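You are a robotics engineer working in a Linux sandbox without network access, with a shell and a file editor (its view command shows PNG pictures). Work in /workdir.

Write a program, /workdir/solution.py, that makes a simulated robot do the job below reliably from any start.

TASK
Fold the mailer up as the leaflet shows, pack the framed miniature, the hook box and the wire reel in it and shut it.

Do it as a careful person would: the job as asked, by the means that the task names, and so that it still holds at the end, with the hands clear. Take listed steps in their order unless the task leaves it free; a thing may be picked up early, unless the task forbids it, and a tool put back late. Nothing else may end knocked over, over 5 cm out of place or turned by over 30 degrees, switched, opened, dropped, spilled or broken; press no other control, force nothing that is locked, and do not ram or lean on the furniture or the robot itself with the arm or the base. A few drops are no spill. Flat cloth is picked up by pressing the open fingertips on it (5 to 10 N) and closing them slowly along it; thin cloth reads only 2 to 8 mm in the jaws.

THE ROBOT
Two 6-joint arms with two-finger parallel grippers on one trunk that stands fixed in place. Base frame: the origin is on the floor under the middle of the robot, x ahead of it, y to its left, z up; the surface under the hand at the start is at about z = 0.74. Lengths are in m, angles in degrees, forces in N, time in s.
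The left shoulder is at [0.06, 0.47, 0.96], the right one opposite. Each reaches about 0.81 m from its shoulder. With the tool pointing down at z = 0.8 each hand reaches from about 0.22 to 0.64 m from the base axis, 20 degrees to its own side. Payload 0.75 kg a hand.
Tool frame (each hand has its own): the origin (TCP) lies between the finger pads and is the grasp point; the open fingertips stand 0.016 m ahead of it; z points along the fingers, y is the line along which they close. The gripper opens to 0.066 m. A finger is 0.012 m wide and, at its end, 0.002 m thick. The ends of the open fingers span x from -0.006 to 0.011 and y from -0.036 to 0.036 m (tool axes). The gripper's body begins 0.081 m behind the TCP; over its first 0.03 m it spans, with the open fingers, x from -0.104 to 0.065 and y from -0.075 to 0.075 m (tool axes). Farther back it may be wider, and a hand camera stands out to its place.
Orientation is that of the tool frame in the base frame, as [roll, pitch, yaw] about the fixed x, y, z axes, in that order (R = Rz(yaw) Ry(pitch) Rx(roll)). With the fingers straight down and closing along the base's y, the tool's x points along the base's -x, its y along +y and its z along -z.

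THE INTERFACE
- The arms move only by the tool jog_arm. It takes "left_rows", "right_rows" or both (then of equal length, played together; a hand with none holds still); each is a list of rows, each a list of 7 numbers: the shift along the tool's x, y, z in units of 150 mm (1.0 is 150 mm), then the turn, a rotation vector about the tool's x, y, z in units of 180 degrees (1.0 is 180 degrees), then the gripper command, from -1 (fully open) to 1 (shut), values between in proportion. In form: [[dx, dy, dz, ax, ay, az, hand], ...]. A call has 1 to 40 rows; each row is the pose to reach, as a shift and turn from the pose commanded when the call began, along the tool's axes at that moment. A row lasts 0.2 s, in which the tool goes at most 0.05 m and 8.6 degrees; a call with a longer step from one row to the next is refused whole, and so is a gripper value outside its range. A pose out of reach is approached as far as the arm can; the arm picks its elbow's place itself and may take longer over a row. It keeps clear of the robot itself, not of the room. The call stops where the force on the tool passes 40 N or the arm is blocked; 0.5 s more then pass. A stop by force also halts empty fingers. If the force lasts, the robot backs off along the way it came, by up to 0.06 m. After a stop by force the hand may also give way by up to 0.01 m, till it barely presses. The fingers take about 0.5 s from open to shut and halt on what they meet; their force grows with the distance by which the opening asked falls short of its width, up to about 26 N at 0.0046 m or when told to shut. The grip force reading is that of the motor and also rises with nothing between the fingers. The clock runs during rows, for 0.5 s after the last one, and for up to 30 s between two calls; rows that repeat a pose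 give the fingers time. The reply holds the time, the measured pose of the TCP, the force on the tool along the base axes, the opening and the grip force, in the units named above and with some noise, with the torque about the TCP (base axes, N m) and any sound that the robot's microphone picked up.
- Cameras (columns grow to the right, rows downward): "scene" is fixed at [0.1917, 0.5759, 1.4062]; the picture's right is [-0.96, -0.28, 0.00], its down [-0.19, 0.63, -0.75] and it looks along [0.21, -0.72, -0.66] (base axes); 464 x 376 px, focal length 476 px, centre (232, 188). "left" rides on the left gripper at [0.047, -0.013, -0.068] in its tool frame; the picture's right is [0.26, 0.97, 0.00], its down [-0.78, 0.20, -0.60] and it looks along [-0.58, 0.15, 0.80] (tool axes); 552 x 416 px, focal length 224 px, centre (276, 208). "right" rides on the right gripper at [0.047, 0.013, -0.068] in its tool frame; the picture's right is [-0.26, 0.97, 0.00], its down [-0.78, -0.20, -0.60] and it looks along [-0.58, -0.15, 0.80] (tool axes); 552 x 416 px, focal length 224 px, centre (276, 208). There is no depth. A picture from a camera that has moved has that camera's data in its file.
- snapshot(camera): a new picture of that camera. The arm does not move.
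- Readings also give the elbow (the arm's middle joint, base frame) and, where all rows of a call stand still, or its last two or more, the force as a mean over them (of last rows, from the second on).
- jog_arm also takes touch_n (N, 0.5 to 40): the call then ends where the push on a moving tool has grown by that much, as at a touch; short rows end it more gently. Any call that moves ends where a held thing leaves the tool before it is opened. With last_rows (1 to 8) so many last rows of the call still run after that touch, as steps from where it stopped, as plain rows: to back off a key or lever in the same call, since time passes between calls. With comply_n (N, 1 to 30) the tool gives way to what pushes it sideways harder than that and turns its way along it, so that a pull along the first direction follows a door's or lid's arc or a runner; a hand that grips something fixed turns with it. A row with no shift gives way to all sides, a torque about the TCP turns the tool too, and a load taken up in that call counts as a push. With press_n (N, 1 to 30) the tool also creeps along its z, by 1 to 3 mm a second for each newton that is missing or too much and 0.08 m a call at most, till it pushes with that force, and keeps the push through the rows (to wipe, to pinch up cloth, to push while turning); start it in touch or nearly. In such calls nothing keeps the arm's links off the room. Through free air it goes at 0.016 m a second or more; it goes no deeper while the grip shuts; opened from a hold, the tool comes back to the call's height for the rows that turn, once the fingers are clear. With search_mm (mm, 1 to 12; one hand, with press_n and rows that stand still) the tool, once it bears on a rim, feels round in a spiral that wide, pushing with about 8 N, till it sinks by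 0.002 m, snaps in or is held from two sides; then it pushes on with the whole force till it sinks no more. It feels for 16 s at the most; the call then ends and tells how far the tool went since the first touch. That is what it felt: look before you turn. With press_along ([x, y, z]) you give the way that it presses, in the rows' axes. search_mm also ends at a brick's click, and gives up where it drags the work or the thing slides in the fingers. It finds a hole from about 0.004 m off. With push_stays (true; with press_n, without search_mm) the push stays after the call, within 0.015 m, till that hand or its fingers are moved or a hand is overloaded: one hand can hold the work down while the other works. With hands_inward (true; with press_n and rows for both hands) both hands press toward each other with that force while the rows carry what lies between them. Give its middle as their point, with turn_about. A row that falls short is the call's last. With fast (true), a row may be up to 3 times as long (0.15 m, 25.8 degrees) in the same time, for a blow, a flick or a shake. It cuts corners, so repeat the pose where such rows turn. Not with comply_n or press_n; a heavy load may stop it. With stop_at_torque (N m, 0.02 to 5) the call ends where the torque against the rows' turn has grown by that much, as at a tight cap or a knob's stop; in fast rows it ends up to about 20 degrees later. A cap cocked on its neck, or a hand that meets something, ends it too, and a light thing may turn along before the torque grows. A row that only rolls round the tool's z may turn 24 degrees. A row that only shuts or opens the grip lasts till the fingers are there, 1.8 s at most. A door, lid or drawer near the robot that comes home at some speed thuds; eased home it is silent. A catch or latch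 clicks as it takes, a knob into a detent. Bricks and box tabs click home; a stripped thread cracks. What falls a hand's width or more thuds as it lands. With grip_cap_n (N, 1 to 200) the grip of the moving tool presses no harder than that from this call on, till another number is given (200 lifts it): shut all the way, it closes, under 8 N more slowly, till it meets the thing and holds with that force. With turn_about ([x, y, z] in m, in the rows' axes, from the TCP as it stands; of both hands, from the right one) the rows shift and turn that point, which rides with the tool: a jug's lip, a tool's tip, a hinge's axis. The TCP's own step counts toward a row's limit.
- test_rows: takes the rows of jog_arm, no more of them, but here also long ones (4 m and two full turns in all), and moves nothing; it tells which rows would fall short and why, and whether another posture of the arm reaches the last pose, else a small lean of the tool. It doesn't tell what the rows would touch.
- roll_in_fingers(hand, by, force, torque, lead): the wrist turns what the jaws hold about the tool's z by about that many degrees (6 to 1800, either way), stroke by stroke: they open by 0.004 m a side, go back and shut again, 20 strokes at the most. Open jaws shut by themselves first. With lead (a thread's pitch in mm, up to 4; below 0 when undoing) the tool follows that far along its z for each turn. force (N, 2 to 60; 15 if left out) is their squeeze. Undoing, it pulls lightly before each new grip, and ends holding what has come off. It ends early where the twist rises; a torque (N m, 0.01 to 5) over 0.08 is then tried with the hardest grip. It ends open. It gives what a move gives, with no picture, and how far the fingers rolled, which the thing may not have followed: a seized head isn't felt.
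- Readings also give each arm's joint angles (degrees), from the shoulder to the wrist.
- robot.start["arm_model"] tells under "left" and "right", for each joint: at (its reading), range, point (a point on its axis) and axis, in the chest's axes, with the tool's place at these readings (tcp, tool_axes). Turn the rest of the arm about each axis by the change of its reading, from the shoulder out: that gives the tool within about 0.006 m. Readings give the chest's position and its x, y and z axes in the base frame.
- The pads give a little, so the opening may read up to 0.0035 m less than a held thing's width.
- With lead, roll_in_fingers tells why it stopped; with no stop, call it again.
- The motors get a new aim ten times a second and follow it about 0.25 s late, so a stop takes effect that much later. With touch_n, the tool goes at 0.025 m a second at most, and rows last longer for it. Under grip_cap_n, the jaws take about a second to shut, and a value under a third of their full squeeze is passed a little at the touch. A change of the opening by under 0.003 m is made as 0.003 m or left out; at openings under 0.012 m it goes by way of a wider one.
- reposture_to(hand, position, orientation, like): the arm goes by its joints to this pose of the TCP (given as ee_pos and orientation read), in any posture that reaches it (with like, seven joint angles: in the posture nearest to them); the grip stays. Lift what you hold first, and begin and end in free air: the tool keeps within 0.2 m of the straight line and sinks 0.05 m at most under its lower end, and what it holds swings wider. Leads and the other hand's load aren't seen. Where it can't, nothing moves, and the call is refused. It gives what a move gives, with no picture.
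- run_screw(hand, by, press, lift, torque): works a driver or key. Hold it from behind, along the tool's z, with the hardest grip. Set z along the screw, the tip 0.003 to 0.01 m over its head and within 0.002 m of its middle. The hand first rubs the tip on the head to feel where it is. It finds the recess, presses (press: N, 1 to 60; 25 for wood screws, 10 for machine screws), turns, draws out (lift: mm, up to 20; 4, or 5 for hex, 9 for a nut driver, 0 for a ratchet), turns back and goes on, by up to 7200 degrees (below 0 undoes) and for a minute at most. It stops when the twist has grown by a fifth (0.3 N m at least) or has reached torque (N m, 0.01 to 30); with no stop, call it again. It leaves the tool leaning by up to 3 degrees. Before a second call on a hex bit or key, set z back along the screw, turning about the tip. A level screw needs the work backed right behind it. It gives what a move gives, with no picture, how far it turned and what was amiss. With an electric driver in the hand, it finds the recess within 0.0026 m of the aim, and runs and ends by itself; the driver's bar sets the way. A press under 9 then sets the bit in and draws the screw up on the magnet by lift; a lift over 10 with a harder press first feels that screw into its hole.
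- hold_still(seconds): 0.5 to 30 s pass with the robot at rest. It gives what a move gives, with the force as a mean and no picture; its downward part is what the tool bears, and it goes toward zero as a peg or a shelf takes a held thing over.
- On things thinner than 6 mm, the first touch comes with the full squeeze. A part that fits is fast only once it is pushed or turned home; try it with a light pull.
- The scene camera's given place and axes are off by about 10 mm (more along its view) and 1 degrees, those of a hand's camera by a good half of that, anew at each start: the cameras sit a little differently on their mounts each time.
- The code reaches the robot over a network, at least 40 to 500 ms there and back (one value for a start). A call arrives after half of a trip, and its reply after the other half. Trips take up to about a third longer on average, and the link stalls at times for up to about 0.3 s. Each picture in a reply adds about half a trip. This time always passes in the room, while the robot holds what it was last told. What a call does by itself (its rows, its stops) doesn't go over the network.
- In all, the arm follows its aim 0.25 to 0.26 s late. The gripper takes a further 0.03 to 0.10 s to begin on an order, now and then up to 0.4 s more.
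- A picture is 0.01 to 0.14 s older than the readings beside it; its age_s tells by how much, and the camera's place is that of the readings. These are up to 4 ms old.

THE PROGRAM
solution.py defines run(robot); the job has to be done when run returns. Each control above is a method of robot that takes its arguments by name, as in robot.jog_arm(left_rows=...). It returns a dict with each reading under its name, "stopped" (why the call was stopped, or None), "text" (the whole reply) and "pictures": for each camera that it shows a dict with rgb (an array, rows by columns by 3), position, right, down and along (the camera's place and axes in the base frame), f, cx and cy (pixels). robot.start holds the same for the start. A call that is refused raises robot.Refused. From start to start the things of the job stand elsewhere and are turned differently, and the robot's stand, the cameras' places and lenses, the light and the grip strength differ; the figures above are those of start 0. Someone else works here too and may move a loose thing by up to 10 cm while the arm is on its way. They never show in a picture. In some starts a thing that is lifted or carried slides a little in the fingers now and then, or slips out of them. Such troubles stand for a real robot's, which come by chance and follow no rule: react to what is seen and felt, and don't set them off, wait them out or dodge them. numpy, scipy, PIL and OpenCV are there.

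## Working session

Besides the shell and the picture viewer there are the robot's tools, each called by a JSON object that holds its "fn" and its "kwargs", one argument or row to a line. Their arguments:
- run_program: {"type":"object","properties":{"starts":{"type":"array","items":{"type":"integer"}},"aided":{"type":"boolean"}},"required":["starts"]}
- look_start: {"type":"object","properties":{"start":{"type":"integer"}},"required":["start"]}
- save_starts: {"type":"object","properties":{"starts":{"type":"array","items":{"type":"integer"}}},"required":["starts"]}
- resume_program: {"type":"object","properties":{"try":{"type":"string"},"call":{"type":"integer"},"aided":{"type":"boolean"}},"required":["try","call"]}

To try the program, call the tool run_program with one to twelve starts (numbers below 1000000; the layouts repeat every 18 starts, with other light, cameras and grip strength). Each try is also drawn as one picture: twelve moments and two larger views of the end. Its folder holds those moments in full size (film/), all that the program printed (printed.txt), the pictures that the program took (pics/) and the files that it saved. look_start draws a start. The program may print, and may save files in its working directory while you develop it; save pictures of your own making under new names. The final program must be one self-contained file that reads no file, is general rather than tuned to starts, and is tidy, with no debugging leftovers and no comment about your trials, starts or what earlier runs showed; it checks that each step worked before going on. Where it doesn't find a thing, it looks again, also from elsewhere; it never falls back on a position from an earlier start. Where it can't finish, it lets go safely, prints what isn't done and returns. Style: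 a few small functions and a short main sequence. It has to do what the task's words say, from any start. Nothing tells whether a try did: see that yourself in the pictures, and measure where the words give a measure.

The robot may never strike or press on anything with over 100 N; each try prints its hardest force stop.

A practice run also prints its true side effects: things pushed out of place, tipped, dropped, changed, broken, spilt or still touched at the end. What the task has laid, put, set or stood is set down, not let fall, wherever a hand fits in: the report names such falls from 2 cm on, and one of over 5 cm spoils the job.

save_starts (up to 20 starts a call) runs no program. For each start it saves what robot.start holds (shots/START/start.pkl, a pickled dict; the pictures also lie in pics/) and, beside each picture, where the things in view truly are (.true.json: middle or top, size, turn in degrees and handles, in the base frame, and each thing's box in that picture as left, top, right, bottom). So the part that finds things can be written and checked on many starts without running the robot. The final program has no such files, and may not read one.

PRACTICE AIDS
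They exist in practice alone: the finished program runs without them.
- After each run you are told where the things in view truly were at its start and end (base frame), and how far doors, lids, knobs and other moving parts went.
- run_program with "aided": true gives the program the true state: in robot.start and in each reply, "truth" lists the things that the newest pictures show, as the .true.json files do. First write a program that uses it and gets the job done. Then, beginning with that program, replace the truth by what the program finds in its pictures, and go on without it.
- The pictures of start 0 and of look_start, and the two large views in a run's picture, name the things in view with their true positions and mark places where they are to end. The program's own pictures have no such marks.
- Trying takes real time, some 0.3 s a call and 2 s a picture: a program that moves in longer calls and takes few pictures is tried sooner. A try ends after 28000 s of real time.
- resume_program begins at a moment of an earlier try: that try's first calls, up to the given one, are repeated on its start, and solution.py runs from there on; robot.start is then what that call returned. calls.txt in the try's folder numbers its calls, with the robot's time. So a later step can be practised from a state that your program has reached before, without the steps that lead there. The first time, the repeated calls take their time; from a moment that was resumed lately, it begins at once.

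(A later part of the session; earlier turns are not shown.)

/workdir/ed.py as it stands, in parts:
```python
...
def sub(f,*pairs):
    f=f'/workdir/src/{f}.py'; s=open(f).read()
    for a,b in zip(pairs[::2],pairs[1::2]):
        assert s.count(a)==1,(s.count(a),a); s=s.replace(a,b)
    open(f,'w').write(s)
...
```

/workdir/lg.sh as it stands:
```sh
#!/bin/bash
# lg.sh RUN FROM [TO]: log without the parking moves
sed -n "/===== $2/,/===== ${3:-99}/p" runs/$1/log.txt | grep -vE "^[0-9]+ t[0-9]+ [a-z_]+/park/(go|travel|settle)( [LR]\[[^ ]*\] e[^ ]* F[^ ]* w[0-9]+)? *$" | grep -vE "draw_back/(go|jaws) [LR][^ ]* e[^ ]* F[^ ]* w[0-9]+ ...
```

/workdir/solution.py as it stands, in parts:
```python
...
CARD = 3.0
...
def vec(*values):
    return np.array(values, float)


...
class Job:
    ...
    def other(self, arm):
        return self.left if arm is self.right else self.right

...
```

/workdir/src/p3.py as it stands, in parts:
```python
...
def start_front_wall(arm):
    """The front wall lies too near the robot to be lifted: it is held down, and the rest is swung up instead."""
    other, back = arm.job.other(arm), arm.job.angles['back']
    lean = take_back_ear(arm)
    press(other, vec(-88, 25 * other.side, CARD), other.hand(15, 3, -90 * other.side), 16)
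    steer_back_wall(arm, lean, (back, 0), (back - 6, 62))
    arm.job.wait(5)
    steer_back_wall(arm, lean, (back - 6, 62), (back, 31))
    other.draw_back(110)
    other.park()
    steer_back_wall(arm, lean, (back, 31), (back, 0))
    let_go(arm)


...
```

```bash
cd /workdir && for r in runs/07[45]_start*; do echo $(basename $r) $(grep -m1 -A1 -E "start_front_wall/steer_back_wall/go" $r/log.txt | grep -oE "front=[0-9]+" | tail -1) $(sed -n '/===== 3/,/===== 4/p' $r/log.txt | grep "# state" | grep -oE "(front|back)=[0-9]+"); done; cat v/r1.txt | tail -3; W=200 ./lg.sh 075_start194 4 5 | head -24
```

```text
074_start160 front=58 back=46 front=31
074_start161 front=60 back=47 front=32
074_start162 front=62 front=32 back=47
074_start163 front=58 front=31 back=46
074_start164 front=58 back=47 front=30
074_start165 front=61 front=31 back=46
074_start167 front=62 back=47 front=32
074_start170 front=62 back=46 front=32
074_start172 front=61 front=30 back=47
074_start174 front=60 front=30 back=47
074_start175 front=61 front=31 back=46
074_start177 front=62 back=47 front=31
075_start162 front=63 front=33 back=46
075_start167 front=62 back=47 front=32
075_start174 front=61 front=31 back=47
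075_start178 front=13 front=21 back=48
075_start179 front=59 back=47 front=31
075_start184 front=62 front=32 back=46
075_start186 front=60 front=30 back=46
075_start187 front=61 back=46 front=31
075_start189 front=61 front=31 back=47
075_start191 front=61 front=31 back=47
075_start193 front=61 front=31 back=47
075_start194 front=56 front=30 back=47
075_start179 compared 0
075_start184 302 Li old [  0.   7. 193.] new [  0.   3. 186.]
075_start184 compared 7
# ===== 4 raise the front wall
286 more_views/snap 
# look err [ 0.5  0.3 -0.8] 
288 press/go L[26,28,13] e[-2,0,-2] F[0,0,2] w0 
289 press/go L[27,29,3] e[-1,1,0] F[0,1,21] w0 
291 more_views/snap 
# look err [ 0.1  0.1 -0.4] 
293 fold_front_wall/go R[-82,-62,23] e[0,0,5] F[1,1,2] w66 !right hand out of reach, approached as far as the arm can: row 6 (row 6: the arm would meet the robot's body; short by 0.006 m and 0.0 degre
294 fall_short/settle 
295 over_bend/go R[-12,-58,34] e[-7,4,5] F[-8,-7,10] w15 Lfe=-5 front=138 Rfe=-5
296 over_bend/wait L[27,29,2] e[-1,1,-1] F[0,1,21] w0 R[-10,-58,32] e[-5,4,4] F[-7,-5,8] w15 Lfe=-12 front=141 Rfe=-12
297 over_bend/go R[-44,-63,54] e[0,-1,0] F[-2,-5,1] w50 Lfe=-1 front=82 Rfe=-1
301 more_views/snap 
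# look err [ 1.1  0.2 -0.4] front 91/82 
303 more_views/snap 
# look err [ 1.   0.3 -0.4] 
305 lift_flap/go R[-3,-210,13] e[-1,-1,0] F[0,1,2] w66 
306 lift_flap/go R[-3,-202,4] e[-1,0,-1] F[-3,-9,8] w66 
307 lift_flap/go R[-3,-202,4] e[-1,-1,-1] F[2,4,9] w65 
308 lift_flap/go R[-3,-201,4] e[-1,0,-1] F[0,-7,-2] w66 
309 lift_flap/go R[-3,-201,5] e[-1,0,0] F[-3,-10,-3] w66 
310 lift_flap/go R[-2,-175,56] e[0,-9,-4] F[-3,-10,6] w66 Rt=15 Ri=41 M[-1,4,1,1,0]
311 lift_flap/wait L[26,29,2] e[-1,1,-1] F[0,0,22] w0 Rt=12 Ri=45
312 lift_flap/go R[-3,-215,20] e[-1,-1,-1] F[1,0,3] w66 Rt=3 Ri=20
```

```bash
cd /workdir && export OMP_NUM_THREADS=1 && cat > v/ed76.py <<'E'
from ed import *
sub('p3', 'vec(-88, 25 * other.side, CARD)', 'vec(-89, 25 * other.side, CARD)', '(back, 0), (back - 6, 62))', '(back, 0), (back - 6, 58))', '(back - 6, 62), (back, 31))', '(back - 6, 58), (back, 31))')
E
PYTHONPATH=. python3 v/ed76.py && grep -n "58)" src/p3.py && python3 dry.py 0 5 9 13 14 16 17 && python3 clr2.py 0 close_lid && ./build.sh src/dev.py && rm -rf src_076 && cp -r src src_076 && tail -5 solution.py
```

```text
100:    over_bend(arm, arc, 15, 158)
181:    steer_back_wall(arm, lean, (back, 0), (back - 6, 58))
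183:    steer_back_wall(arm, lean, (back - 6, 58), (back, 31))
236:    over_bend(arm, arc, 0, 158)
0 clock 1679
5 clock 1676
9 clock 1673
13 clock 1687
   no plan framed miniature [705. 265.  75.]
   no plan framed miniature [632.6 284.4  75. ]
14 clock 1752 
   J fold_back_ears/fold_back_ear/over_bend -1 -1 [65, 18, 130, -64, 18, -176] 
   P fold_back_ears/fold_back_ear/lift_flap -1 -15 
   P fold_back_ears/fold_back_ear -1 -17 
   P fold_back_ears/fold_back_ear/over_bend -1 1 
   P start_walls/bend_back_wall/steer_back_wall -1 -2
   no plan hook box [ 519. -293.  201.]
   no plan hook box [ 454.  -330.5  201. ]
16 clock 1719
   no plan hook box [ 680. -395.   70.]
   no plan hook box [ 607.6 -375.6   70. ]
   no plan wire reel [ 645. -297.  -63.]
17 clock 1747
('close_lid/tip_lid', -1) f+-tuck 0; f--tuck 0; rail-tuck 0; cam-tuck 8
('close_lid/shut_lid', -1) f+-front 4
('close_lid/hold_lid', -1) f--lid 3; f--tuck 4; f+-lid 6; f+-tuck 7
('close_lid/let_go/draw_back', -1) f--lid 3; f--tuck 4; f+-lid 6; f+-tuck 7
    save(job, 99)
TRIES = 3
_print = print
def print(*a):
    _print(*a); open('log.txt', 'a').write('# PRINT ' + ' '.join(map(str, a)) + '\n')
```

{"fn": "run_program", "kwargs": {
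  "starts": [162,167,178,179,189,193,241,245,248,253,255,256],
  "aided": true
}}

```text
start 162: the program ran to its end; ended at 1566 s after 806 calls; force stops 0; side effects: none; picture: runs/076_start162/film.png
truly, at the start (base frame, m): mailer middle [0.347, -0.091, 0.741], turned -91.0 degrees; framed miniature middle [0.506, 0.205, 0.748], turned 32.0 degrees; mailer inside top [0.351, -0.091, 0.743], turned -91.0 degrees; hook box middle [0.554, -0.313, 0.748], turned -148.0 degrees; wire reel middle [0.465, -0.297, 0.748], turned 95.0 degrees; mailer right wall top middle [0.343, -0.261, 0.741], turned to 0.0 degrees (shut 90.0, open 0.0); mailer right outer wall middle [0.343, -0.226, 0.741], turned to -0.0 degrees (shut 90.0, open 0.0); mailer right inner wall middle [0.342, -0.295, 0.741], turned to 0.0 degrees (shut 90.0, open 0.0); mailer right front ear middle [0.26, -0.213, 0.741], turned to -0.0 degrees (shut 90.0, open 0.0); mailer left front ear middle [0.265, 0.035, 0.741], turned to -0.0 degrees (shut 90.0, open 0.0); mailer right back ear middle [0.428, -0.216, 0.741], turned to 0.0 degrees (shut 90.0, open 0.0); mailer left outer wall middle [0.35, 0.044, 0.741], turned to -0.0 degrees (shut 90.0, open 0.0); mailer left wall top middle [0.35, 0.079, 0.741], turned to 0.0 degrees (shut 90.0, open 0.0); mailer left inner wall middle [0.351, 0.113, 0.741], turned to 0.0 degrees (shut 90.0, open 0.0); mailer front wall middle [0.261, -0.089, 0.741], turned to 0.0 degrees (shut 90.0, open 0.0); mailer left back ear middle [0.433, 0.031, 0.741], turned to 0.0 degrees (shut 90.0, open 0.0)
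truly, at the end (base frame, m): mailer middle [0.25, -0.006, 0.741], turned -102.0 degrees; framed miniature middle [0.263, 0.025, 0.751], turned 168.0 degrees; mailer inside top [0.254, -0.007, 0.743], turned -102.0 degrees; hook box middle [0.273, -0.049, 0.751], turned -103.0 degrees; wire reel middle [0.224, -0.042, 0.751], turned 81.0 degrees; mailer right lid wing middle [0.25, -0.098, 0.851], turned to 95.6 degrees (shut 90.0, open 0.0); mailer left lid wing middle [0.288, 0.077, 0.851], turned to 97.7 degrees (shut 90.0, open 0.0); mailer right wall top middle [0.229, -0.104, 0.805], turned to 82.6 degrees (shut 90.0, open 0.0); mailer left wall top middle [0.271, 0.092, 0.805], turned to 82.2 degrees (shut 90.0, open 0.0); mailer left outer wall middle [0.272, 0.095, 0.773], turned to 89.6 degrees (shut 90.0, open 0.0); mailer right outer wall middle [0.228, -0.107, 0.773], turned to 89.6 degrees (shut 90.0, open 0.0); mailer right inner wall middle [0.23, -0.1, 0.774], turned to 96.7 degrees (shut 90.0, open 0.0); mailer left inner wall middle [0.27, 0.088, 0.774], turned to 97.0 degrees (shut 90.0, open 0.0); mailer left back ear middle [0.3, 0.086, 0.771], turned to 89.5 degrees (shut 90.0, open 0.0); mailer tuck flap middle [0.255, -0.007, 0.917], turned to 54.9 degrees (shut 90.0, open 0.0); mailer lid middle [0.291, -0.015, 0.856], turned to 11.9 degrees (shut 90.0, open 0.0)
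truly, parts that move: mailer right wall top turns from 90 (shut) to 0 (open) degrees: 0 at the start, -0.1 to 97.5 on the way, 82.6 at the end; mailer right outer wall turns from 90 (shut) to 0 (open) degrees: -0 at the start, -0.1 to 90.4 on the way, 89.6 at the end; mailer right inner wall turns from 90 (shut) to 0 (open) degrees: 0 at the start, -0.1 to 109.6 on the way, 96.7 at the end; mailer right front ear turns from 90 (shut) to 0 (open) degrees: -0 at the start, -16.1 to 154.5 on the way, 89.5 at the end; mailer left front ear turns from 90 (shut) to 0 (open) degrees: -0 at the start, -16.1 to 150.9 on the way, 89.5 at the end; mailer right back ear turns from 90 (shut) to 0 (open) degrees: 0 at the start, 0 to 152.8 on the way, 89.5 at the end; mailer left outer wall turns from 90 (shut) to 0 (open) degrees: -0 at the start, -0 to 90.6 on the way, 89.6 at the end; mailer left wall top turns from 90 (shut) to 0 (open) degrees: 0 at the start, 0 to 91.1 on the way, 82.2 at the end
10 TROUBLE the left hand has lost its hold
10 TROUBLE the mailer is not in sight
10 TROUBLE the mailer is not in sight

start 167: the program ran to its end; ended at 1447 s after 758 calls; force stops 0; side effects: none; picture: runs/076_start167/film.png
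truly, at the start (base frame, m): mailer middle [0.289, -0.073, 0.741], turned -79.0 degrees; framed miniature middle [0.417, 0.254, 0.748], turned -23.0 degrees; mailer inside top [0.293, -0.072, 0.743], turned -79.0 degrees; hook box middle [0.593, -0.318, 0.748], turned -97.0 degrees; wire reel middle [0.441, -0.28, 0.748], turned 117.0 degrees; mailer left outer wall middle [0.263, 0.059, 0.741], turned to -0.0 degrees (shut 90.0, open 0.0); mailer left wall top middle [0.256, 0.093, 0.741], turned to 0.0 degrees (shut 90.0, open 0.0); mailer left back ear middle [0.347, 0.065, 0.741], turned to 0.0 degrees (shut 90.0, open 0.0); mailer left inner wall middle [0.249, 0.127, 0.741], turned to 0.0 degrees (shut 90.0, open 0.0); mailer left front ear middle [0.182, 0.031, 0.741], turned to -0.0 degrees (shut 90.0, open 0.0); mailer back wall middle [0.373, -0.056, 0.741], turned to -0.0 degrees (shut 90.0, open 0.0); mailer left lid wing middle [0.433, 0.073, 0.741], turned to 0.0 degrees (shut 90.0, open 0.0); mailer front wall middle [0.206, -0.09, 0.741], turned to 0.0 degrees (shut 90.0, open 0.0); mailer right inner wall middle [0.33, -0.273, 0.741], turned to 0.0 degrees (shut 90.0, open 0.0); mailer right wall top middle [0.323, -0.24, 0.741], turned to 0.0 degrees (shut 90.0, open 0.0); mailer lid middle [0.456, -0.04, 0.741], turned to -0.0 degrees (shut 90.0, open 0.0)
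truly, at the end (base frame, m): mailer middle [0.37, -0.017, 0.741], turned -88.0 degrees; framed miniature middle [0.369, 0.017, 0.751], turned -177.0 degrees; mailer inside top [0.374, -0.017, 0.743], turned -88.0 degrees; hook box middle [0.402, -0.052, 0.751], turned -89.0 degrees; wire reel middle [0.357, -0.058, 0.751], turned 117.0 degrees; mailer left wall top middle [0.368, 0.083, 0.805], turned to 80.7 degrees (shut 90.0, open 0.0); mailer right wall top middle [0.373, -0.117, 0.805], turned to 79.8 degrees (shut 90.0, open 0.0); mailer left outer wall middle [0.368, 0.087, 0.773], turned to 89.6 degrees (shut 90.0, open 0.0); mailer right outer wall middle [0.373, -0.12, 0.773], turned to 89.6 degrees (shut 90.0, open 0.0); mailer left inner wall middle [0.368, 0.08, 0.775], turned to 98.6 degrees (shut 90.0, open 0.0); mailer right inner wall middle [0.373, -0.113, 0.775], turned to 99.4 degrees (shut 90.0, open 0.0); mailer left lid wing middle [0.369, 0.074, 0.779], turned to 94.1 degrees (shut 90.0, open 0.0); mailer right lid wing middle [0.374, -0.107, 0.779], turned to 94.4 degrees (shut 90.0, open 0.0); mailer right back ear middle [0.403, -0.116, 0.771], turned to 89.5 degrees (shut 90.0, open 0.0); mailer lid middle [0.371, -0.017, 0.802], turned to 91.5 degrees (shut 90.0, open 0.0); mailer front wall middle [0.316, -0.018, 0.773], turned to 89.3 degrees (shut 90.0, open 0.0)
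truly, parts that move: mailer left outer wall turns from 90 (shut) to 0 (open) degrees: -0 at the start, -0 to 90.4 on the way, 89.6 at the end; mailer left wall top turns from 90 (shut) to 0 (open) degrees: 0 at the start, 0 to 90.2 on the way, 80.7 at the end; mailer left back ear turns from 90 (shut) to 0 (open) degrees: 0 at the start, 0 to 156.4 on the way, 89.5 at the end; mailer left inner wall turns from 90 (shut) to 0 (open) degrees: 0 at the start, 0 to 110.1 on the way, 98.6 at the end; mailer left front ear turns from 90 (shut) to 0 (open) degrees: -0 at the start, -16.2 to 149.7 on the way, 90 at the end; mailer back wall turns from 90 (shut) to 0 (open) degrees: -0 at the start, -0 to 92.5 on the way, 91.1 at the end; mailer left lid wing turns from 90 (shut) to 0 (open) degrees: 0 at the start, -1.4 to 160.3 on the way, 94.1 at the end; mailer front wall turns from 90 (shut) to 0 (open) degrees: 0 at the start, 0 to 142.4 on the way, 89.3 at the end

start 178: the program ran to its end; ended at 1973 s after 881 calls; force stops 1, the hardest at 40 N; side effects: none; picture: runs/076_start178/film.png
truly, at the start (base frame, m): mailer middle [0.339, -0.097, 0.741], turned -80.0 degrees; framed miniature middle [0.595, 0.259, 0.748], turned -6.0 degrees; mailer inside top [0.343, -0.096, 0.743], turned -80.0 degrees; hook box middle [0.519, -0.293, 0.748], turned 111.0 degrees; wire reel middle [0.62, -0.37, 0.748], turned -152.0 degrees; mailer right wall top middle [0.369, -0.264, 0.741], turned to 0.0 degrees (shut 90.0, open 0.0); mailer right outer wall middle [0.363, -0.23, 0.741], turned to -0.0 degrees (shut 90.0, open 0.0); mailer right front ear middle [0.278, -0.234, 0.741], turned to -0.0 degrees (shut 90.0, open 0.0); mailer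 right inner wall middle [0.375, -0.298, 0.741], turned to 0.0 degrees (shut 90.0, open 0.0); mailer left outer wall middle [0.315, 0.036, 0.741], turned to -0.0 degrees (shut 90.0, open 0.0); mailer left front ear middle [0.235, 0.01, 0.741], turned to -0.0 degrees (shut 90.0, open 0.0); mailer left wall top middle [0.309, 0.07, 0.741], turned to 0.0 degrees (shut 90.0, open 0.0); mailer left inner wall middle [0.303, 0.104, 0.741], turned to 0.0 degrees (shut 90.0, open 0.0); mailer right back ear middle [0.444, -0.204, 0.741], turned to 0.0 degrees (shut 90.0, open 0.0); mailer left back ear middle [0.4, 0.04, 0.741], turned to 0.0 degrees (shut 90.0, open 0.0); mailer front wall middle [0.255, -0.112, 0.741], turned to -0.0 degrees (shut 90.0, open 0.0)
truly, at the end (base frame, m): mailer middle [0.372, -0.018, 0.741], turned -82.0 degrees; framed miniature middle [0.377, 0.018, 0.751], turned 7.0 degrees; mailer inside top [0.376, -0.017, 0.743], turned -82.0 degrees; hook box middle [0.409, -0.052, 0.751], turned -82.0 degrees; wire reel middle [0.365, -0.06, 0.751], turned -138.0 degrees; mailer left wall top middle [0.358, 0.081, 0.805], turned to 81.2 degrees (shut 90.0, open 0.0); mailer right wall top middle [0.386, -0.117, 0.805], turned to 82.6 degrees (shut 90.0, open 0.0); mailer right front ear middle [0.356, -0.121, 0.772], turned to 89.5 degrees (shut 90.0, open 0.0); mailer left outer wall middle [0.357, 0.084, 0.773], turned to 89.6 degrees (shut 90.0, open 0.0); mailer right outer wall middle [0.386, -0.121, 0.773], turned to 89.6 degrees (shut 90.0, open 0.0); mailer left inner wall middle [0.358, 0.077, 0.775], turned to 98.1 degrees (shut 90.0, open 0.0); mailer right inner wall middle [0.385, -0.114, 0.774], turned to 96.7 degrees (shut 90.0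, open 0.0); mailer left lid wing middle [0.361, 0.07, 0.779], turned to 97.6 degrees (shut 90.0, open 0.0); mailer right lid wing middle [0.386, -0.106, 0.779], turned to 97.1 degrees (shut 90.0, open 0.0); mailer right back ear middle [0.415, -0.113, 0.771], turned to 89.5 degrees (shut 90.0, open 0.0); mailer lid middle [0.372, -0.018, 0.802], turned to 91.4 degrees (shut 90.0, open 0.0)
truly, parts that move: mailer right wall top turns from 90 (shut) to 0 (open) degrees: 0 at the start, -0.2 to 99 on the way, 82.6 at the end; mailer right outer wall turns from 90 (shut) to 0 (open) degrees: -0 at the start, -0.1 to 90.4 on the way, 89.6 at the end; mailer right front ear turns from 90 (shut) to 0 (open) degrees: -0 at the start, -17.4 to 150.3 on the way, 89.5 at the end; mailer right inner wall turns from 90 (shut) to 0 (open) degrees: 0 at the start, -0.1 to 101.9 on the way, 96.7 at the end; mailer left outer wall turns from 90 (shut) to 0 (open) degrees: -0 at the start, -0.1 to 92.2 on the way, 89.6 at the end; mailer left front ear turns from 90 (shut) to 0 (open) degrees: -0 at the start, -17.4 to 153.8 on the way, 89.5 at the end; mailer left wall top turns from 90 (shut) to 0 (open) degrees: 0 at the start, 0 to 91.2 on the way, 81.2 at the end; mailer left inner wall turns from 90 (shut) to 0 (open) degrees: 0 at the start, 0 to 103.3 on the way, 98.1 at the end
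TIPPED
the fingers came down on the framed miniature
the fingers came down on the framed miniature
the right arm was stopped: stopped in row 22 (right hand): the force on the tool passed its limit at 40 N (the readings are from after the stop); the commanded pose is now the measured one

start 179: the program ran to its end; ended at 1655 s after 802 calls; force stops 0; side effects: none; picture: runs/076_start179/film.png
truly, at the start (base frame, m): mailer middle [0.344, -0.122, 0.741], turned -89.0 degrees; framed miniature middle [0.445, 0.293, 0.748], turned 122.0 degrees; mailer inside top [0.348, -0.122, 0.743], turned -89.0 degrees; hook box middle [0.68, -0.395, 0.748], turned -20.0 degrees; wire reel middle [0.645, -0.297, 0.748], turned -63.0 degrees; mailer left outer wall middle [0.343, 0.013, 0.741], turned to -0.0 degrees (shut 90.0, open 0.0); mailer left wall top middle [0.343, 0.048, 0.741], turned to 0.0 degrees (shut 90.0, open 0.0); mailer left inner wall middle [0.342, 0.082, 0.741], turned to 0.0 degrees (shut 90.0, open 0.0); mailer left back ear middle [0.427, 0.002, 0.741], turned to 0.0 degrees (shut 90.0, open 0.0); mailer left front ear middle [0.259, 0.001, 0.741], turned to -0.0 degrees (shut 90.0, open 0.0); mailer right inner wall middle [0.346, -0.326, 0.741], turned to 0.0 degrees (shut 90.0, open 0.0); mailer right wall top middle [0.346, -0.292, 0.741], turned to 0.0 degrees (shut 90.0, open 0.0); mailer right back ear middle [0.429, -0.245, 0.741], turned to 0.0 degrees (shut 90.0, open 0.0); mailer left lid wing middle [0.513, -0.005, 0.741], turned to 0.0 degrees (shut 90.0, open 0.0); mailer back wall middle [0.43, -0.121, 0.741], turned to -0.0 degrees (shut 90.0, open 0.0); mailer right outer wall middle [0.345, -0.257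, 0.741], turned to -0.0 degrees (shut 90.0, open 0.0)
truly, at the end (base frame, m): mailer middle [0.369, -0.015, 0.741], turned -88.0 degrees; framed miniature middle [0.372, 0.018, 0.751], turned 1.0 degrees; mailer inside top [0.373, -0.015, 0.743], turned -88.0 degrees; hook box middle [0.395, -0.051, 0.751], turned -89.0 degrees; wire reel middle [0.354, -0.056, 0.751], turned -57.0 degrees; mailer right wall top middle [0.372, -0.116, 0.805], turned to 84.0 degrees (shut 90.0, open 0.0); mailer left wall top middle [0.366, 0.085, 0.805], turned to 81.8 degrees (shut 90.0, open 0.0); mailer right outer wall middle [0.372, -0.119, 0.773], turned to 89.6 degrees (shut 90.0, open 0.0); mailer left outer wall middle [0.366, 0.088, 0.773], turned to 89.6 degrees (shut 90.0, open 0.0); mailer right inner wall middle [0.372, -0.112, 0.774], turned to 95.3 degrees (shut 90.0, open 0.0); mailer right lid wing middle [0.373, -0.105, 0.779], turned to 96.2 degrees (shut 90.0, open 0.0); mailer left inner wall middle [0.366, 0.081, 0.775], turned to 97.5 degrees (shut 90.0, open 0.0); mailer left lid wing middle [0.367, 0.073, 0.779], turned to 97.9 degrees (shut 90.0, open 0.0); mailer right back ear middle [0.401, -0.115, 0.771], turned to 89.5 degrees (shut 90.0, open 0.0); mailer lid middle [0.369, -0.015, 0.802], turned to 91.5 degrees (shut 90.0, open 0.0); mailer front wall middle [0.314, -0.017, 0.773], turned to 89.3 degrees (shut 90.0, open 0.0)
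truly, parts that move: mailer left outer wall turns from 90 (shut) to 0 (open) degrees: -0 at the start, -0 to 91 on the way, 89.6 at the end; mailer left wall top turns from 90 (shut) to 0 (open) degrees: 0 at the start, 0 to 88.8 on the way, 81.8 at the end; mailer left inner wall turns from 90 (shut) to 0 (open) degrees: 0 at the start, -0.1 to 101.6 on the way, 97.5 at the end; mailer left back ear turns from 90 (shut) to 0 (open) degrees: 0 at the start, 0 to 159.2 on the way, 89.5 at the end; mailer left front ear turns from 90 (shut) to 0 (open) degrees: -0 at the start, -14.7 to 148.9 on the way, 90 at the end; mailer right inner wall turns from 90 (shut) to 0 (open) degrees: 0 at the start, -0.1 to 107.9 on the way, 95.3 at the end; mailer right wall top turns from 90 (shut) to 0 (open) degrees: 0 at the start, -0.1 to 88.9 on the way, 84 at the end; mailer right back ear turns from 90 (shut) to 0 (open) degrees: 0 at the start, 0 to 155.5 on the way, 89.5 at the end

start 189: the program ran to its end; ended at 1547 s after 768 calls; force stops 0; side effects: none; picture: runs/076_start189/film.png
truly, at the start (base frame, m): mailer middle [0.323, -0.084, 0.741], turned -87.0 degrees; framed miniature middle [0.41, 0.23, 0.748], turned 173.0 degrees; mailer inside top [0.327, -0.084, 0.743], turned -87.0 degrees; hook box middle [0.586, -0.311, 0.748], turned 39.0 degrees; wire reel middle [0.5, -0.297, 0.748], turned -111.0 degrees; mailer left outer wall middle [0.315, 0.051, 0.741], turned to -0.0 degrees (shut 90.0, open 0.0); mailer left front ear middle [0.232, 0.035, 0.741], turned to -0.0 degrees (shut 90.0, open 0.0); mailer left wall top middle [0.313, 0.086, 0.741], turned to 0.0 degrees (shut 90.0, open 0.0); mailer left inner wall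 middle [0.311, 0.12, 0.741], turned to 0.0 degrees (shut 90.0, open 0.0); mailer left back ear middle [0.4, 0.045, 0.741], turned to 0.0 degrees (shut 90.0, open 0.0); mailer right wall top middle [0.334, -0.254, 0.741], turned to 0.0 degrees (shut 90.0, open 0.0); mailer right outer wall middle [0.332, -0.219, 0.741], turned to -0.0 degrees (shut 90.0, open 0.0); mailer front wall middle [0.238, -0.089, 0.741], turned to 0.0 degrees (shut 90.0, open 0.0); mailer right inner wall middle [0.336, -0.288, 0.741], turned to 0.0 degrees (shut 90.0, open 0.0); mailer right back ear middle [0.415, -0.203, 0.741], turned to 0.0 degrees (shut 90.0, open 0.0); mailer right front ear middle [0.247, -0.213, 0.741], turned to -0.0 degrees (shut 90.0, open 0.0)
truly, at the end (base frame, m): mailer middle [0.376, -0.01, 0.741], turned -86.0 degrees; framed miniature middle [0.38, 0.026, 0.751], turned -176.0 degrees; mailer inside top [0.38, -0.01, 0.743], turned -86.0 degrees; hook box middle [0.411, -0.044, 0.751], turned 93.0 degrees; wire reel middle [0.364, -0.05, 0.751], turned -109.0 degrees; mailer right wall top middle [0.383, -0.11, 0.805], turned to 84.6 degrees (shut 90.0, open 0.0); mailer left wall top middle [0.369, 0.09, 0.805], turned to 84.7 degrees (shut 90.0, open 0.0); mailer right outer wall middle [0.383, -0.113, 0.773], turned to 89.6 degrees (shut 90.0, open 0.0); mailer left outer wall middle [0.369, 0.093, 0.773], turned to 89.6 degrees (shut 90.0, open 0.0); mailer right inner wall middle [0.383, -0.106, 0.774], turned to 94.8 degrees (shut 90.0, open 0.0); mailer right lid wing middle [0.383, -0.099, 0.779], turned to 98.0 degrees (shut 90.0, open 0.0); mailer left inner wall middle [0.37, 0.086, 0.774], turned to 94.6 degrees (shut 90.0, open 0.0); mailer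 left lid wing middle [0.371, 0.078, 0.779], turned to 98.2 degrees (shut 90.0, open 0.0); mailer right back ear middle [0.412, -0.108, 0.771], turned to 89.5 degrees (shut 90.0, open 0.0); mailer lid middle [0.377, -0.01, 0.802], turned to 91.5 degrees (shut 90.0, open 0.0); mailer front wall middle [0.322, -0.014, 0.773], turned to 89.3 degrees (shut 90.0, open 0.0)
truly, parts that move: mailer left outer wall turns from 90 (shut) to 0 (open) degrees: -0 at the start, -0 to 90.4 on the way, 89.6 at the end; mailer left front ear turns from 90 (shut) to 0 (open) degrees: -0 at the start, -21.6 to 150.7 on the way, 89.5 at the end; mailer left wall top turns from 90 (shut) to 0 (open) degrees: 0 at the start, -0.1 to 97.4 on the way, 84.7 at the end; mailer left inner wall turns from 90 (shut) to 0 (open) degrees: 0 at the start, -0.1 to 100.8 on the way, 94.6 at the end; mailer left back ear turns from 90 (shut) to 0 (open) degrees: 0 at the start, 0 to 157.1 on the way, 89.5 at the end; mailer right wall top turns from 90 (shut) to 0 (open) degrees: 0 at the start, -0.6 to 91.2 on the way, 84.6 at the end; mailer right outer wall turns from 90 (shut) to 0 (open) degrees: -0 at the start, -0.1 to 90.4 on the way, 89.6 at the end; mailer front wall turns from 90 (shut) to 0 (open) degrees: 0 at the start, 0 to 144.3 on the way, 89.3 at the end

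start 193: the program ran to its end; ended at 1607 s after 777 calls; force stops 0; side effects: none; picture: runs/076_start193/film.png
truly, at the start (base frame, m): mailer middle [0.373, -0.07, 0.741], turned -112.0 degrees; framed miniature middle [0.577, 0.225, 0.748], turned 132.0 degrees; mailer inside top [0.377, -0.071, 0.743], turned -112.0 degrees; hook box middle [0.41, -0.302, 0.748], turned 94.0 degrees; wire reel middle [0.27, -0.367, 0.748], turned -136.0 degrees; mailer right back ear middle [0.404, -0.216, 0.741], turned to 0.0 degrees (shut 90.0, open 0.0); mailer right wall top middle [0.308, -0.227, 0.741], turned to 0.0 degrees (shut 90.0, open 0.0); mailer right inner wall middle [0.295, -0.259, 0.741], turned to 0.0 degrees (shut 90.0, open 0.0); mailer right outer wall middle [0.322, -0.195, 0.741], turned to -0.0 degrees (shut 90.0, open 0.0); mailer right lid wing middle [0.486, -0.241, 0.741], turned to 0.0 degrees (shut 90.0, open 0.0); mailer right front ear middle [0.248, -0.152, 0.741], turned to -0.0 degrees (shut 90.0, open 0.0); mailer front wall middle [0.294, -0.038, 0.741], turned to 0.0 degrees (shut 90.0, open 0.0); mailer left front ear middle [0.342, 0.076, 0.741], turned to -0.0 degrees (shut 90.0, open 0.0); mailer back wall middle [0.452, -0.103, 0.741], turned to -0.0 degrees (shut 90.0, open 0.0); mailer lid middle [0.53, -0.134, 0.741], turned to -0.0 degrees (shut 90.0, open 0.0); mailer left outer wall middle [0.424, 0.055, 0.741], turned to -0.0 degrees (shut 90.0, open 0.0)
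truly, at the end (base frame, m): mailer middle [0.364, -0.017, 0.741], turned -87.0 degrees; framed miniature middle [0.366, 0.019, 0.751], turned -178.0 degrees; mailer inside top [0.368, -0.017, 0.743], turned -87.0 degrees; hook box middle [0.397, -0.052, 0.751], turned 92.0 degrees; wire reel middle [0.348, -0.057, 0.751], turned -73.0 degrees; mailer right wall top middle [0.368, -0.117, 0.805], turned to 81.3 degrees (shut 90.0, open 0.0); mailer left wall top middle [0.359, 0.083, 0.805], turned to 80.7 degrees (shut 90.0, open 0.0); mailer right outer wall middle [0.369, -0.121, 0.773], turned to 89.6 degrees (shut 90.0, open 0.0); mailer left outer wall middle [0.359, 0.086, 0.773], turned to 89.6 degrees (shut 90.0, open 0.0); mailer right inner wall middle [0.368, -0.114, 0.775], turned to 97.9 degrees (shut 90.0, open 0.0); mailer left inner wall middle [0.36, 0.079, 0.775], turned to 98.6 degrees (shut 90.0, open 0.0); mailer left lid wing middle [0.361, 0.073, 0.779], turned to 95.0 degrees (shut 90.0, open 0.0); mailer right lid wing middle [0.369, -0.106, 0.779], turned to 97.6 degrees (shut 90.0, open 0.0); mailer right back ear middle [0.398, -0.116, 0.771], turned to 89.5 degrees (shut 90.0, open 0.0); mailer lid middle [0.364, -0.017, 0.802], turned to 91.5 degrees (shut 90.0, open 0.0); mailer front wall middle [0.31, -0.02, 0.773], turned to 89.3 degrees (shut 90.0, open 0.0)
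truly, parts that move: mailer right back ear turns from 90 (shut) to 0 (open) degrees: 0 at the start, 0 to 154.1 on the way, 89.5 at the end; mailer right wall top turns from 90 (shut) to 0 (open) degrees: 0 at the start, 0 to 96.6 on the way, 81.3 at the end; mailer right inner wall turns from 90 (shut) to 0 (open) degrees: 0 at the start, 0 to 111.5 on the way, 97.9 at the end; mailer right outer wall turns from 90 (shut) to 0 (open) degrees: -0 at the start, -0.1 to 90.4 on the way, 89.6 at the end; mailer right lid wing turns from 90 (shut) to 0 (open) degrees: 0 at the start, 0 to 166 on the way, 97.6 at the end; mailer right front ear turns from 90 (shut) to 0 (open) degrees: -0 at the start, -13.2 to 153 on the way, 89.5 at the end; mailer front wall turns from 90 (shut) to 0 (open) degrees: 0 at the start, 0 to 141.3 on the way, 89.3 at the end; mailer left front ear turns from 90 (shut) to 0 (open) degrees: -0 at the start, -13.2 to 151.6 on the way, 89.5 at the end

start 241: the program ran to its end; ended at 1566 s after 762 calls; force stops 0; side effects: none; picture: runs/076_start241/film.png
truly, at the start (base frame, m): mailer middle [0.305, -0.096, 0.741], turned -71.0 degrees; framed miniature middle [0.447, 0.354, 0.748], turned -100.0 degrees; mailer inside top [0.309, -0.095, 0.743], turned -71.0 degrees; hook box middle [0.393, -0.401, 0.748], turned 93.0 degrees; wire reel middle [0.541, -0.293, 0.748], turned 27.0 degrees; mailer left outer wall middle [0.261, 0.032, 0.741], turned to -0.0 degrees (shut 90.0, open 0.0); mailer left wall top middle [0.25, 0.065, 0.741], turned to 0.0 degrees (shut 90.0, open 0.0); mailer left back ear middle [0.345, 0.048, 0.741], turned to 0.0 degrees (shut 90.0, open 0.0); mailer left inner wall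 middle [0.239, 0.097, 0.741], turned to 0.0 degrees (shut 90.0, open 0.0); mailer left front ear middle [0.185, -0.006, 0.741], turned to -0.0 degrees (shut 90.0, open 0.0); mailer back wall middle [0.386, -0.068, 0.741], turned to -0.0 degrees (shut 90.0, open 0.0); mailer left lid wing middle [0.428, 0.068, 0.741], turned to 0.0 degrees (shut 90.0, open 0.0); mailer right inner wall middle [0.371, -0.289, 0.741], turned to 0.0 degrees (shut 90.0, open 0.0); mailer front wall middle [0.224, -0.124, 0.741], turned to 0.0 degrees (shut 90.0, open 0.0); mailer right wall top middle [0.36, -0.257, 0.741], turned to 0.0 degrees (shut 90.0, open 0.0); mailer lid middle [0.465, -0.041, 0.741], turned to -0.0 degrees (shut 90.0, open 0.0)
truly, at the end (base frame, m): mailer middle [0.372, -0.016, 0.741], turned -89.0 degrees; framed miniature middle [0.373, 0.018, 0.751], turned -178.0 degrees; mailer inside top [0.376, -0.016, 0.743], turned -89.0 degrees; hook box middle [0.402, -0.051, 0.751], turned -88.0 degrees; wire reel middle [0.358, -0.056, 0.751], turned 30.0 degrees; mailer right wall top middle [0.374, -0.116, 0.805], turned to 80.1 degrees (shut 90.0, open 0.0); mailer left wall top middle [0.37, 0.084, 0.805], turned to 80.2 degrees (shut 90.0, open 0.0); mailer right outer wall middle [0.374, -0.119, 0.773], turned to 89.6 degrees (shut 90.0, open 0.0); mailer right inner wall middle [0.374, -0.112, 0.775], turned to 99.2 degrees (shut 90.0, open 0.0); mailer left outer wall middle [0.37, 0.088, 0.773], turned to 89.6 degrees (shut 90.0, open 0.0); mailer right lid wing middle [0.375, -0.106, 0.779], turned to 93.5 degrees (shut 90.0, open 0.0); mailer left inner wall middle [0.37, 0.081, 0.775], turned to 99.1 degrees (shut 90.0, open 0.0); mailer left lid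 wing middle [0.372, 0.073, 0.779], turned to 98.7 degrees (shut 90.0, open 0.0); mailer right back ear middle [0.404, -0.115, 0.771], turned to 89.5 degrees (shut 90.0, open 0.0); mailer lid middle [0.373, -0.016, 0.802], turned to 91.5 degrees (shut 90.0, open 0.0); mailer front wall middle [0.318, -0.017, 0.773], turned to 89.3 degrees (shut 90.0, open 0.0)
truly, parts that move: mailer left outer wall turns from 90 (shut) to 0 (open) degrees: -0 at the start, -0.1 to 90.8 on the way, 89.6 at the end; mailer left wall top turns from 90 (shut) to 0 (open) degrees: 0 at the start, 0 to 88.7 on the way, 80.2 at the end; mailer left back ear turns from 90 (shut) to 0 (open) degrees: 0 at the start, 0 to 159.2 on the way, 89.8 at the end; mailer left inner wall turns from 90 (shut) to 0 (open) degrees: 0 at the start, -0.1 to 100.9 on the way, 99.1 at the end; mailer left front ear turns from 90 (shut) to 0 (open) degrees: -0 at the start, -17.7 to 152.3 on the way, 89.5 at the end; mailer back wall turns from 90 (shut) to 0 (open) degrees: -0 at the start, -0 to 91.2 on the way, 91 at the end; mailer left lid wing turns from 90 (shut) to 0 (open) degrees: 0 at the start, -0.1 to 167.8 on the way, 98.7 at the end; mailer right inner wall turns from 90 (shut) to 0 (open) degrees: 0 at the start, -0.3 to 105.4 on the way, 99.2 at the end

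start 245: the program ran to its end; ended at 1744 s after 906 calls; force stops 0; side effects: none; picture: runs/076_start245/film.png
truly, at the start (base frame, m): mailer middle [0.376, 0.04, 0.741], turned -100.0 degrees; framed miniature middle [0.559, 0.278, 0.748], turned -90.0 degrees; mailer inside top [0.38, 0.039, 0.743], turned -100.0 degrees; hook box middle [0.418, -0.303, 0.748], turned 45.0 degrees; wire reel middle [0.321, -0.324, 0.748], turned -10.0 degrees; mailer left front ear middle [0.315, 0.176, 0.741], turned to -0.0 degrees (shut 90.0, open 0.0); mailer left outer wall middle [0.4, 0.173, 0.741], turned to -0.0 degrees (shut 90.0, open 0.0); mailer front wall middle [0.292, 0.055, 0.741], turned to 0.0 degrees (shut 90.0, open 0.0); mailer left wall top middle [0.406, 0.207, 0.741], turned to 0.0 degrees (shut 90.0, open 0.0); mailer left inner wall middle [0.412, 0.241, 0.741], turned to 0.0 degrees (shut 90.0, open 0.0); mailer left back ear middle [0.481, 0.147, 0.741], turned to 0.0 degrees (shut 90.0, open 0.0); mailer right inner wall middle [0.341, -0.161, 0.741], turned to 0.0 degrees (shut 90.0, open 0.0); mailer back wall middle [0.461, 0.025, 0.741], turned to -0.0 degrees (shut 90.0, open 0.0); mailer right wall top middle [0.347, -0.127, 0.741], turned to 0.0 degrees (shut 90.0, open 0.0); mailer right outer wall middle [0.353, -0.093, 0.741], turned to -0.0 degrees (shut 90.0, open 0.0); mailer right front ear middle [0.272, -0.067, 0.741], turned to -0.0 degrees (shut 90.0, open 0.0)
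truly, at the end (base frame, m): mailer middle [0.321, -0.035, 0.741], turned -86.0 degrees; framed miniature middle [0.322, 0.001, 0.751], turned -176.0 degrees; mailer inside top [0.325, -0.035, 0.743], turned -86.0 degrees; hook box middle [0.356, -0.072, 0.751], turned 93.0 degrees; wire reel middle [0.306, -0.077, 0.751], turned -7.0 degrees; mailer left lid wing middle [0.319, 0.054, 0.834], turned to 96.9 degrees (shut 90.0, open 0.0); mailer right lid wing middle [0.33, -0.124, 0.834], turned to 96.2 degrees (shut 90.0, open 0.0); mailer left wall top middle [0.315, 0.065, 0.805], turned to 76.6 degrees (shut 90.0, open 0.0); mailer right wall top middle [0.327, -0.135, 0.805], turned to 78.8 degrees (shut 90.0, open 0.0); mailer left outer wall middle [0.314, 0.068, 0.773], turned to 89.7 degrees (shut 90.0, open 0.0); mailer right outer wall middle [0.328, -0.138, 0.773], turned to 89.7 degrees (shut 90.0, open 0.0); mailer left inner wall middle [0.315, 0.061, 0.775], turned to 102.6 degrees (shut 90.0, open 0.0); mailer right inner wall middle [0.327, -0.131, 0.775], turned to 100.4 degrees (shut 90.0, open 0.0); mailer tuck flap middle [0.286, -0.037, 0.885], turned to 64.3 degrees (shut 90.0, open 0.0); mailer lid middle [0.344, -0.034, 0.847], turned to 35.0 degrees (shut 90.0, open 0.0); mailer front wall middle [0.267, -0.038, 0.773], turned to 89.9 degrees (shut 90.0, open 0.0)
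truly, parts that move: mailer left front ear turns from 90 (shut) to 0 (open) degrees: -0 at the start, -11.5 to 151.7 on the way, 89.5 at the end; mailer left outer wall turns from 90 (shut) to 0 (open) degrees: -0 at the start, -0.1 to 93.7 on the way, 89.7 at the end; mailer front wall turns from 90 (shut) to 0 (open) degrees: 0 at the start, 0 to 140.5 on the way, 89.9 at the end; mailer left wall top turns from 90 (shut) to 0 (open) degrees: 0 at the start, 0 to 80.8 on the way, 76.6 at the end; mailer left inner wall turns from 90 (shut) to 0 (open) degrees: 0 at the start, 0 to 111.2 on the way, 102.6 at the end; mailer left back ear turns from 90 (shut) to 0 (open) degrees: 0 at the start, 0 to 155.5 on the way, 89.5 at the end; mailer right inner wall turns from 90 (shut) to 0 (open) degrees: 0 at the start, 0 to 111.2 on the way, 100.4 at the end; mailer back wall turns from 90 (shut) to 0 (open) degrees: -0 at the start, -0 to 92.5 on the way, 90.7 at the end
10 TROUBLE the left hand has lost its hold
the right arm does not reach
the right arm does not reach
10 TROUBLE the left hand has lost its hold
the right arm does not reach
the right arm does not reach
the right arm does not reach
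10 TROUBLE the lid panel is not bent far enough

start 248: the program ran to its end; ended at 1935 s after 984 calls; force stops 0; side effects: none; picture: runs/076_start248/film.png
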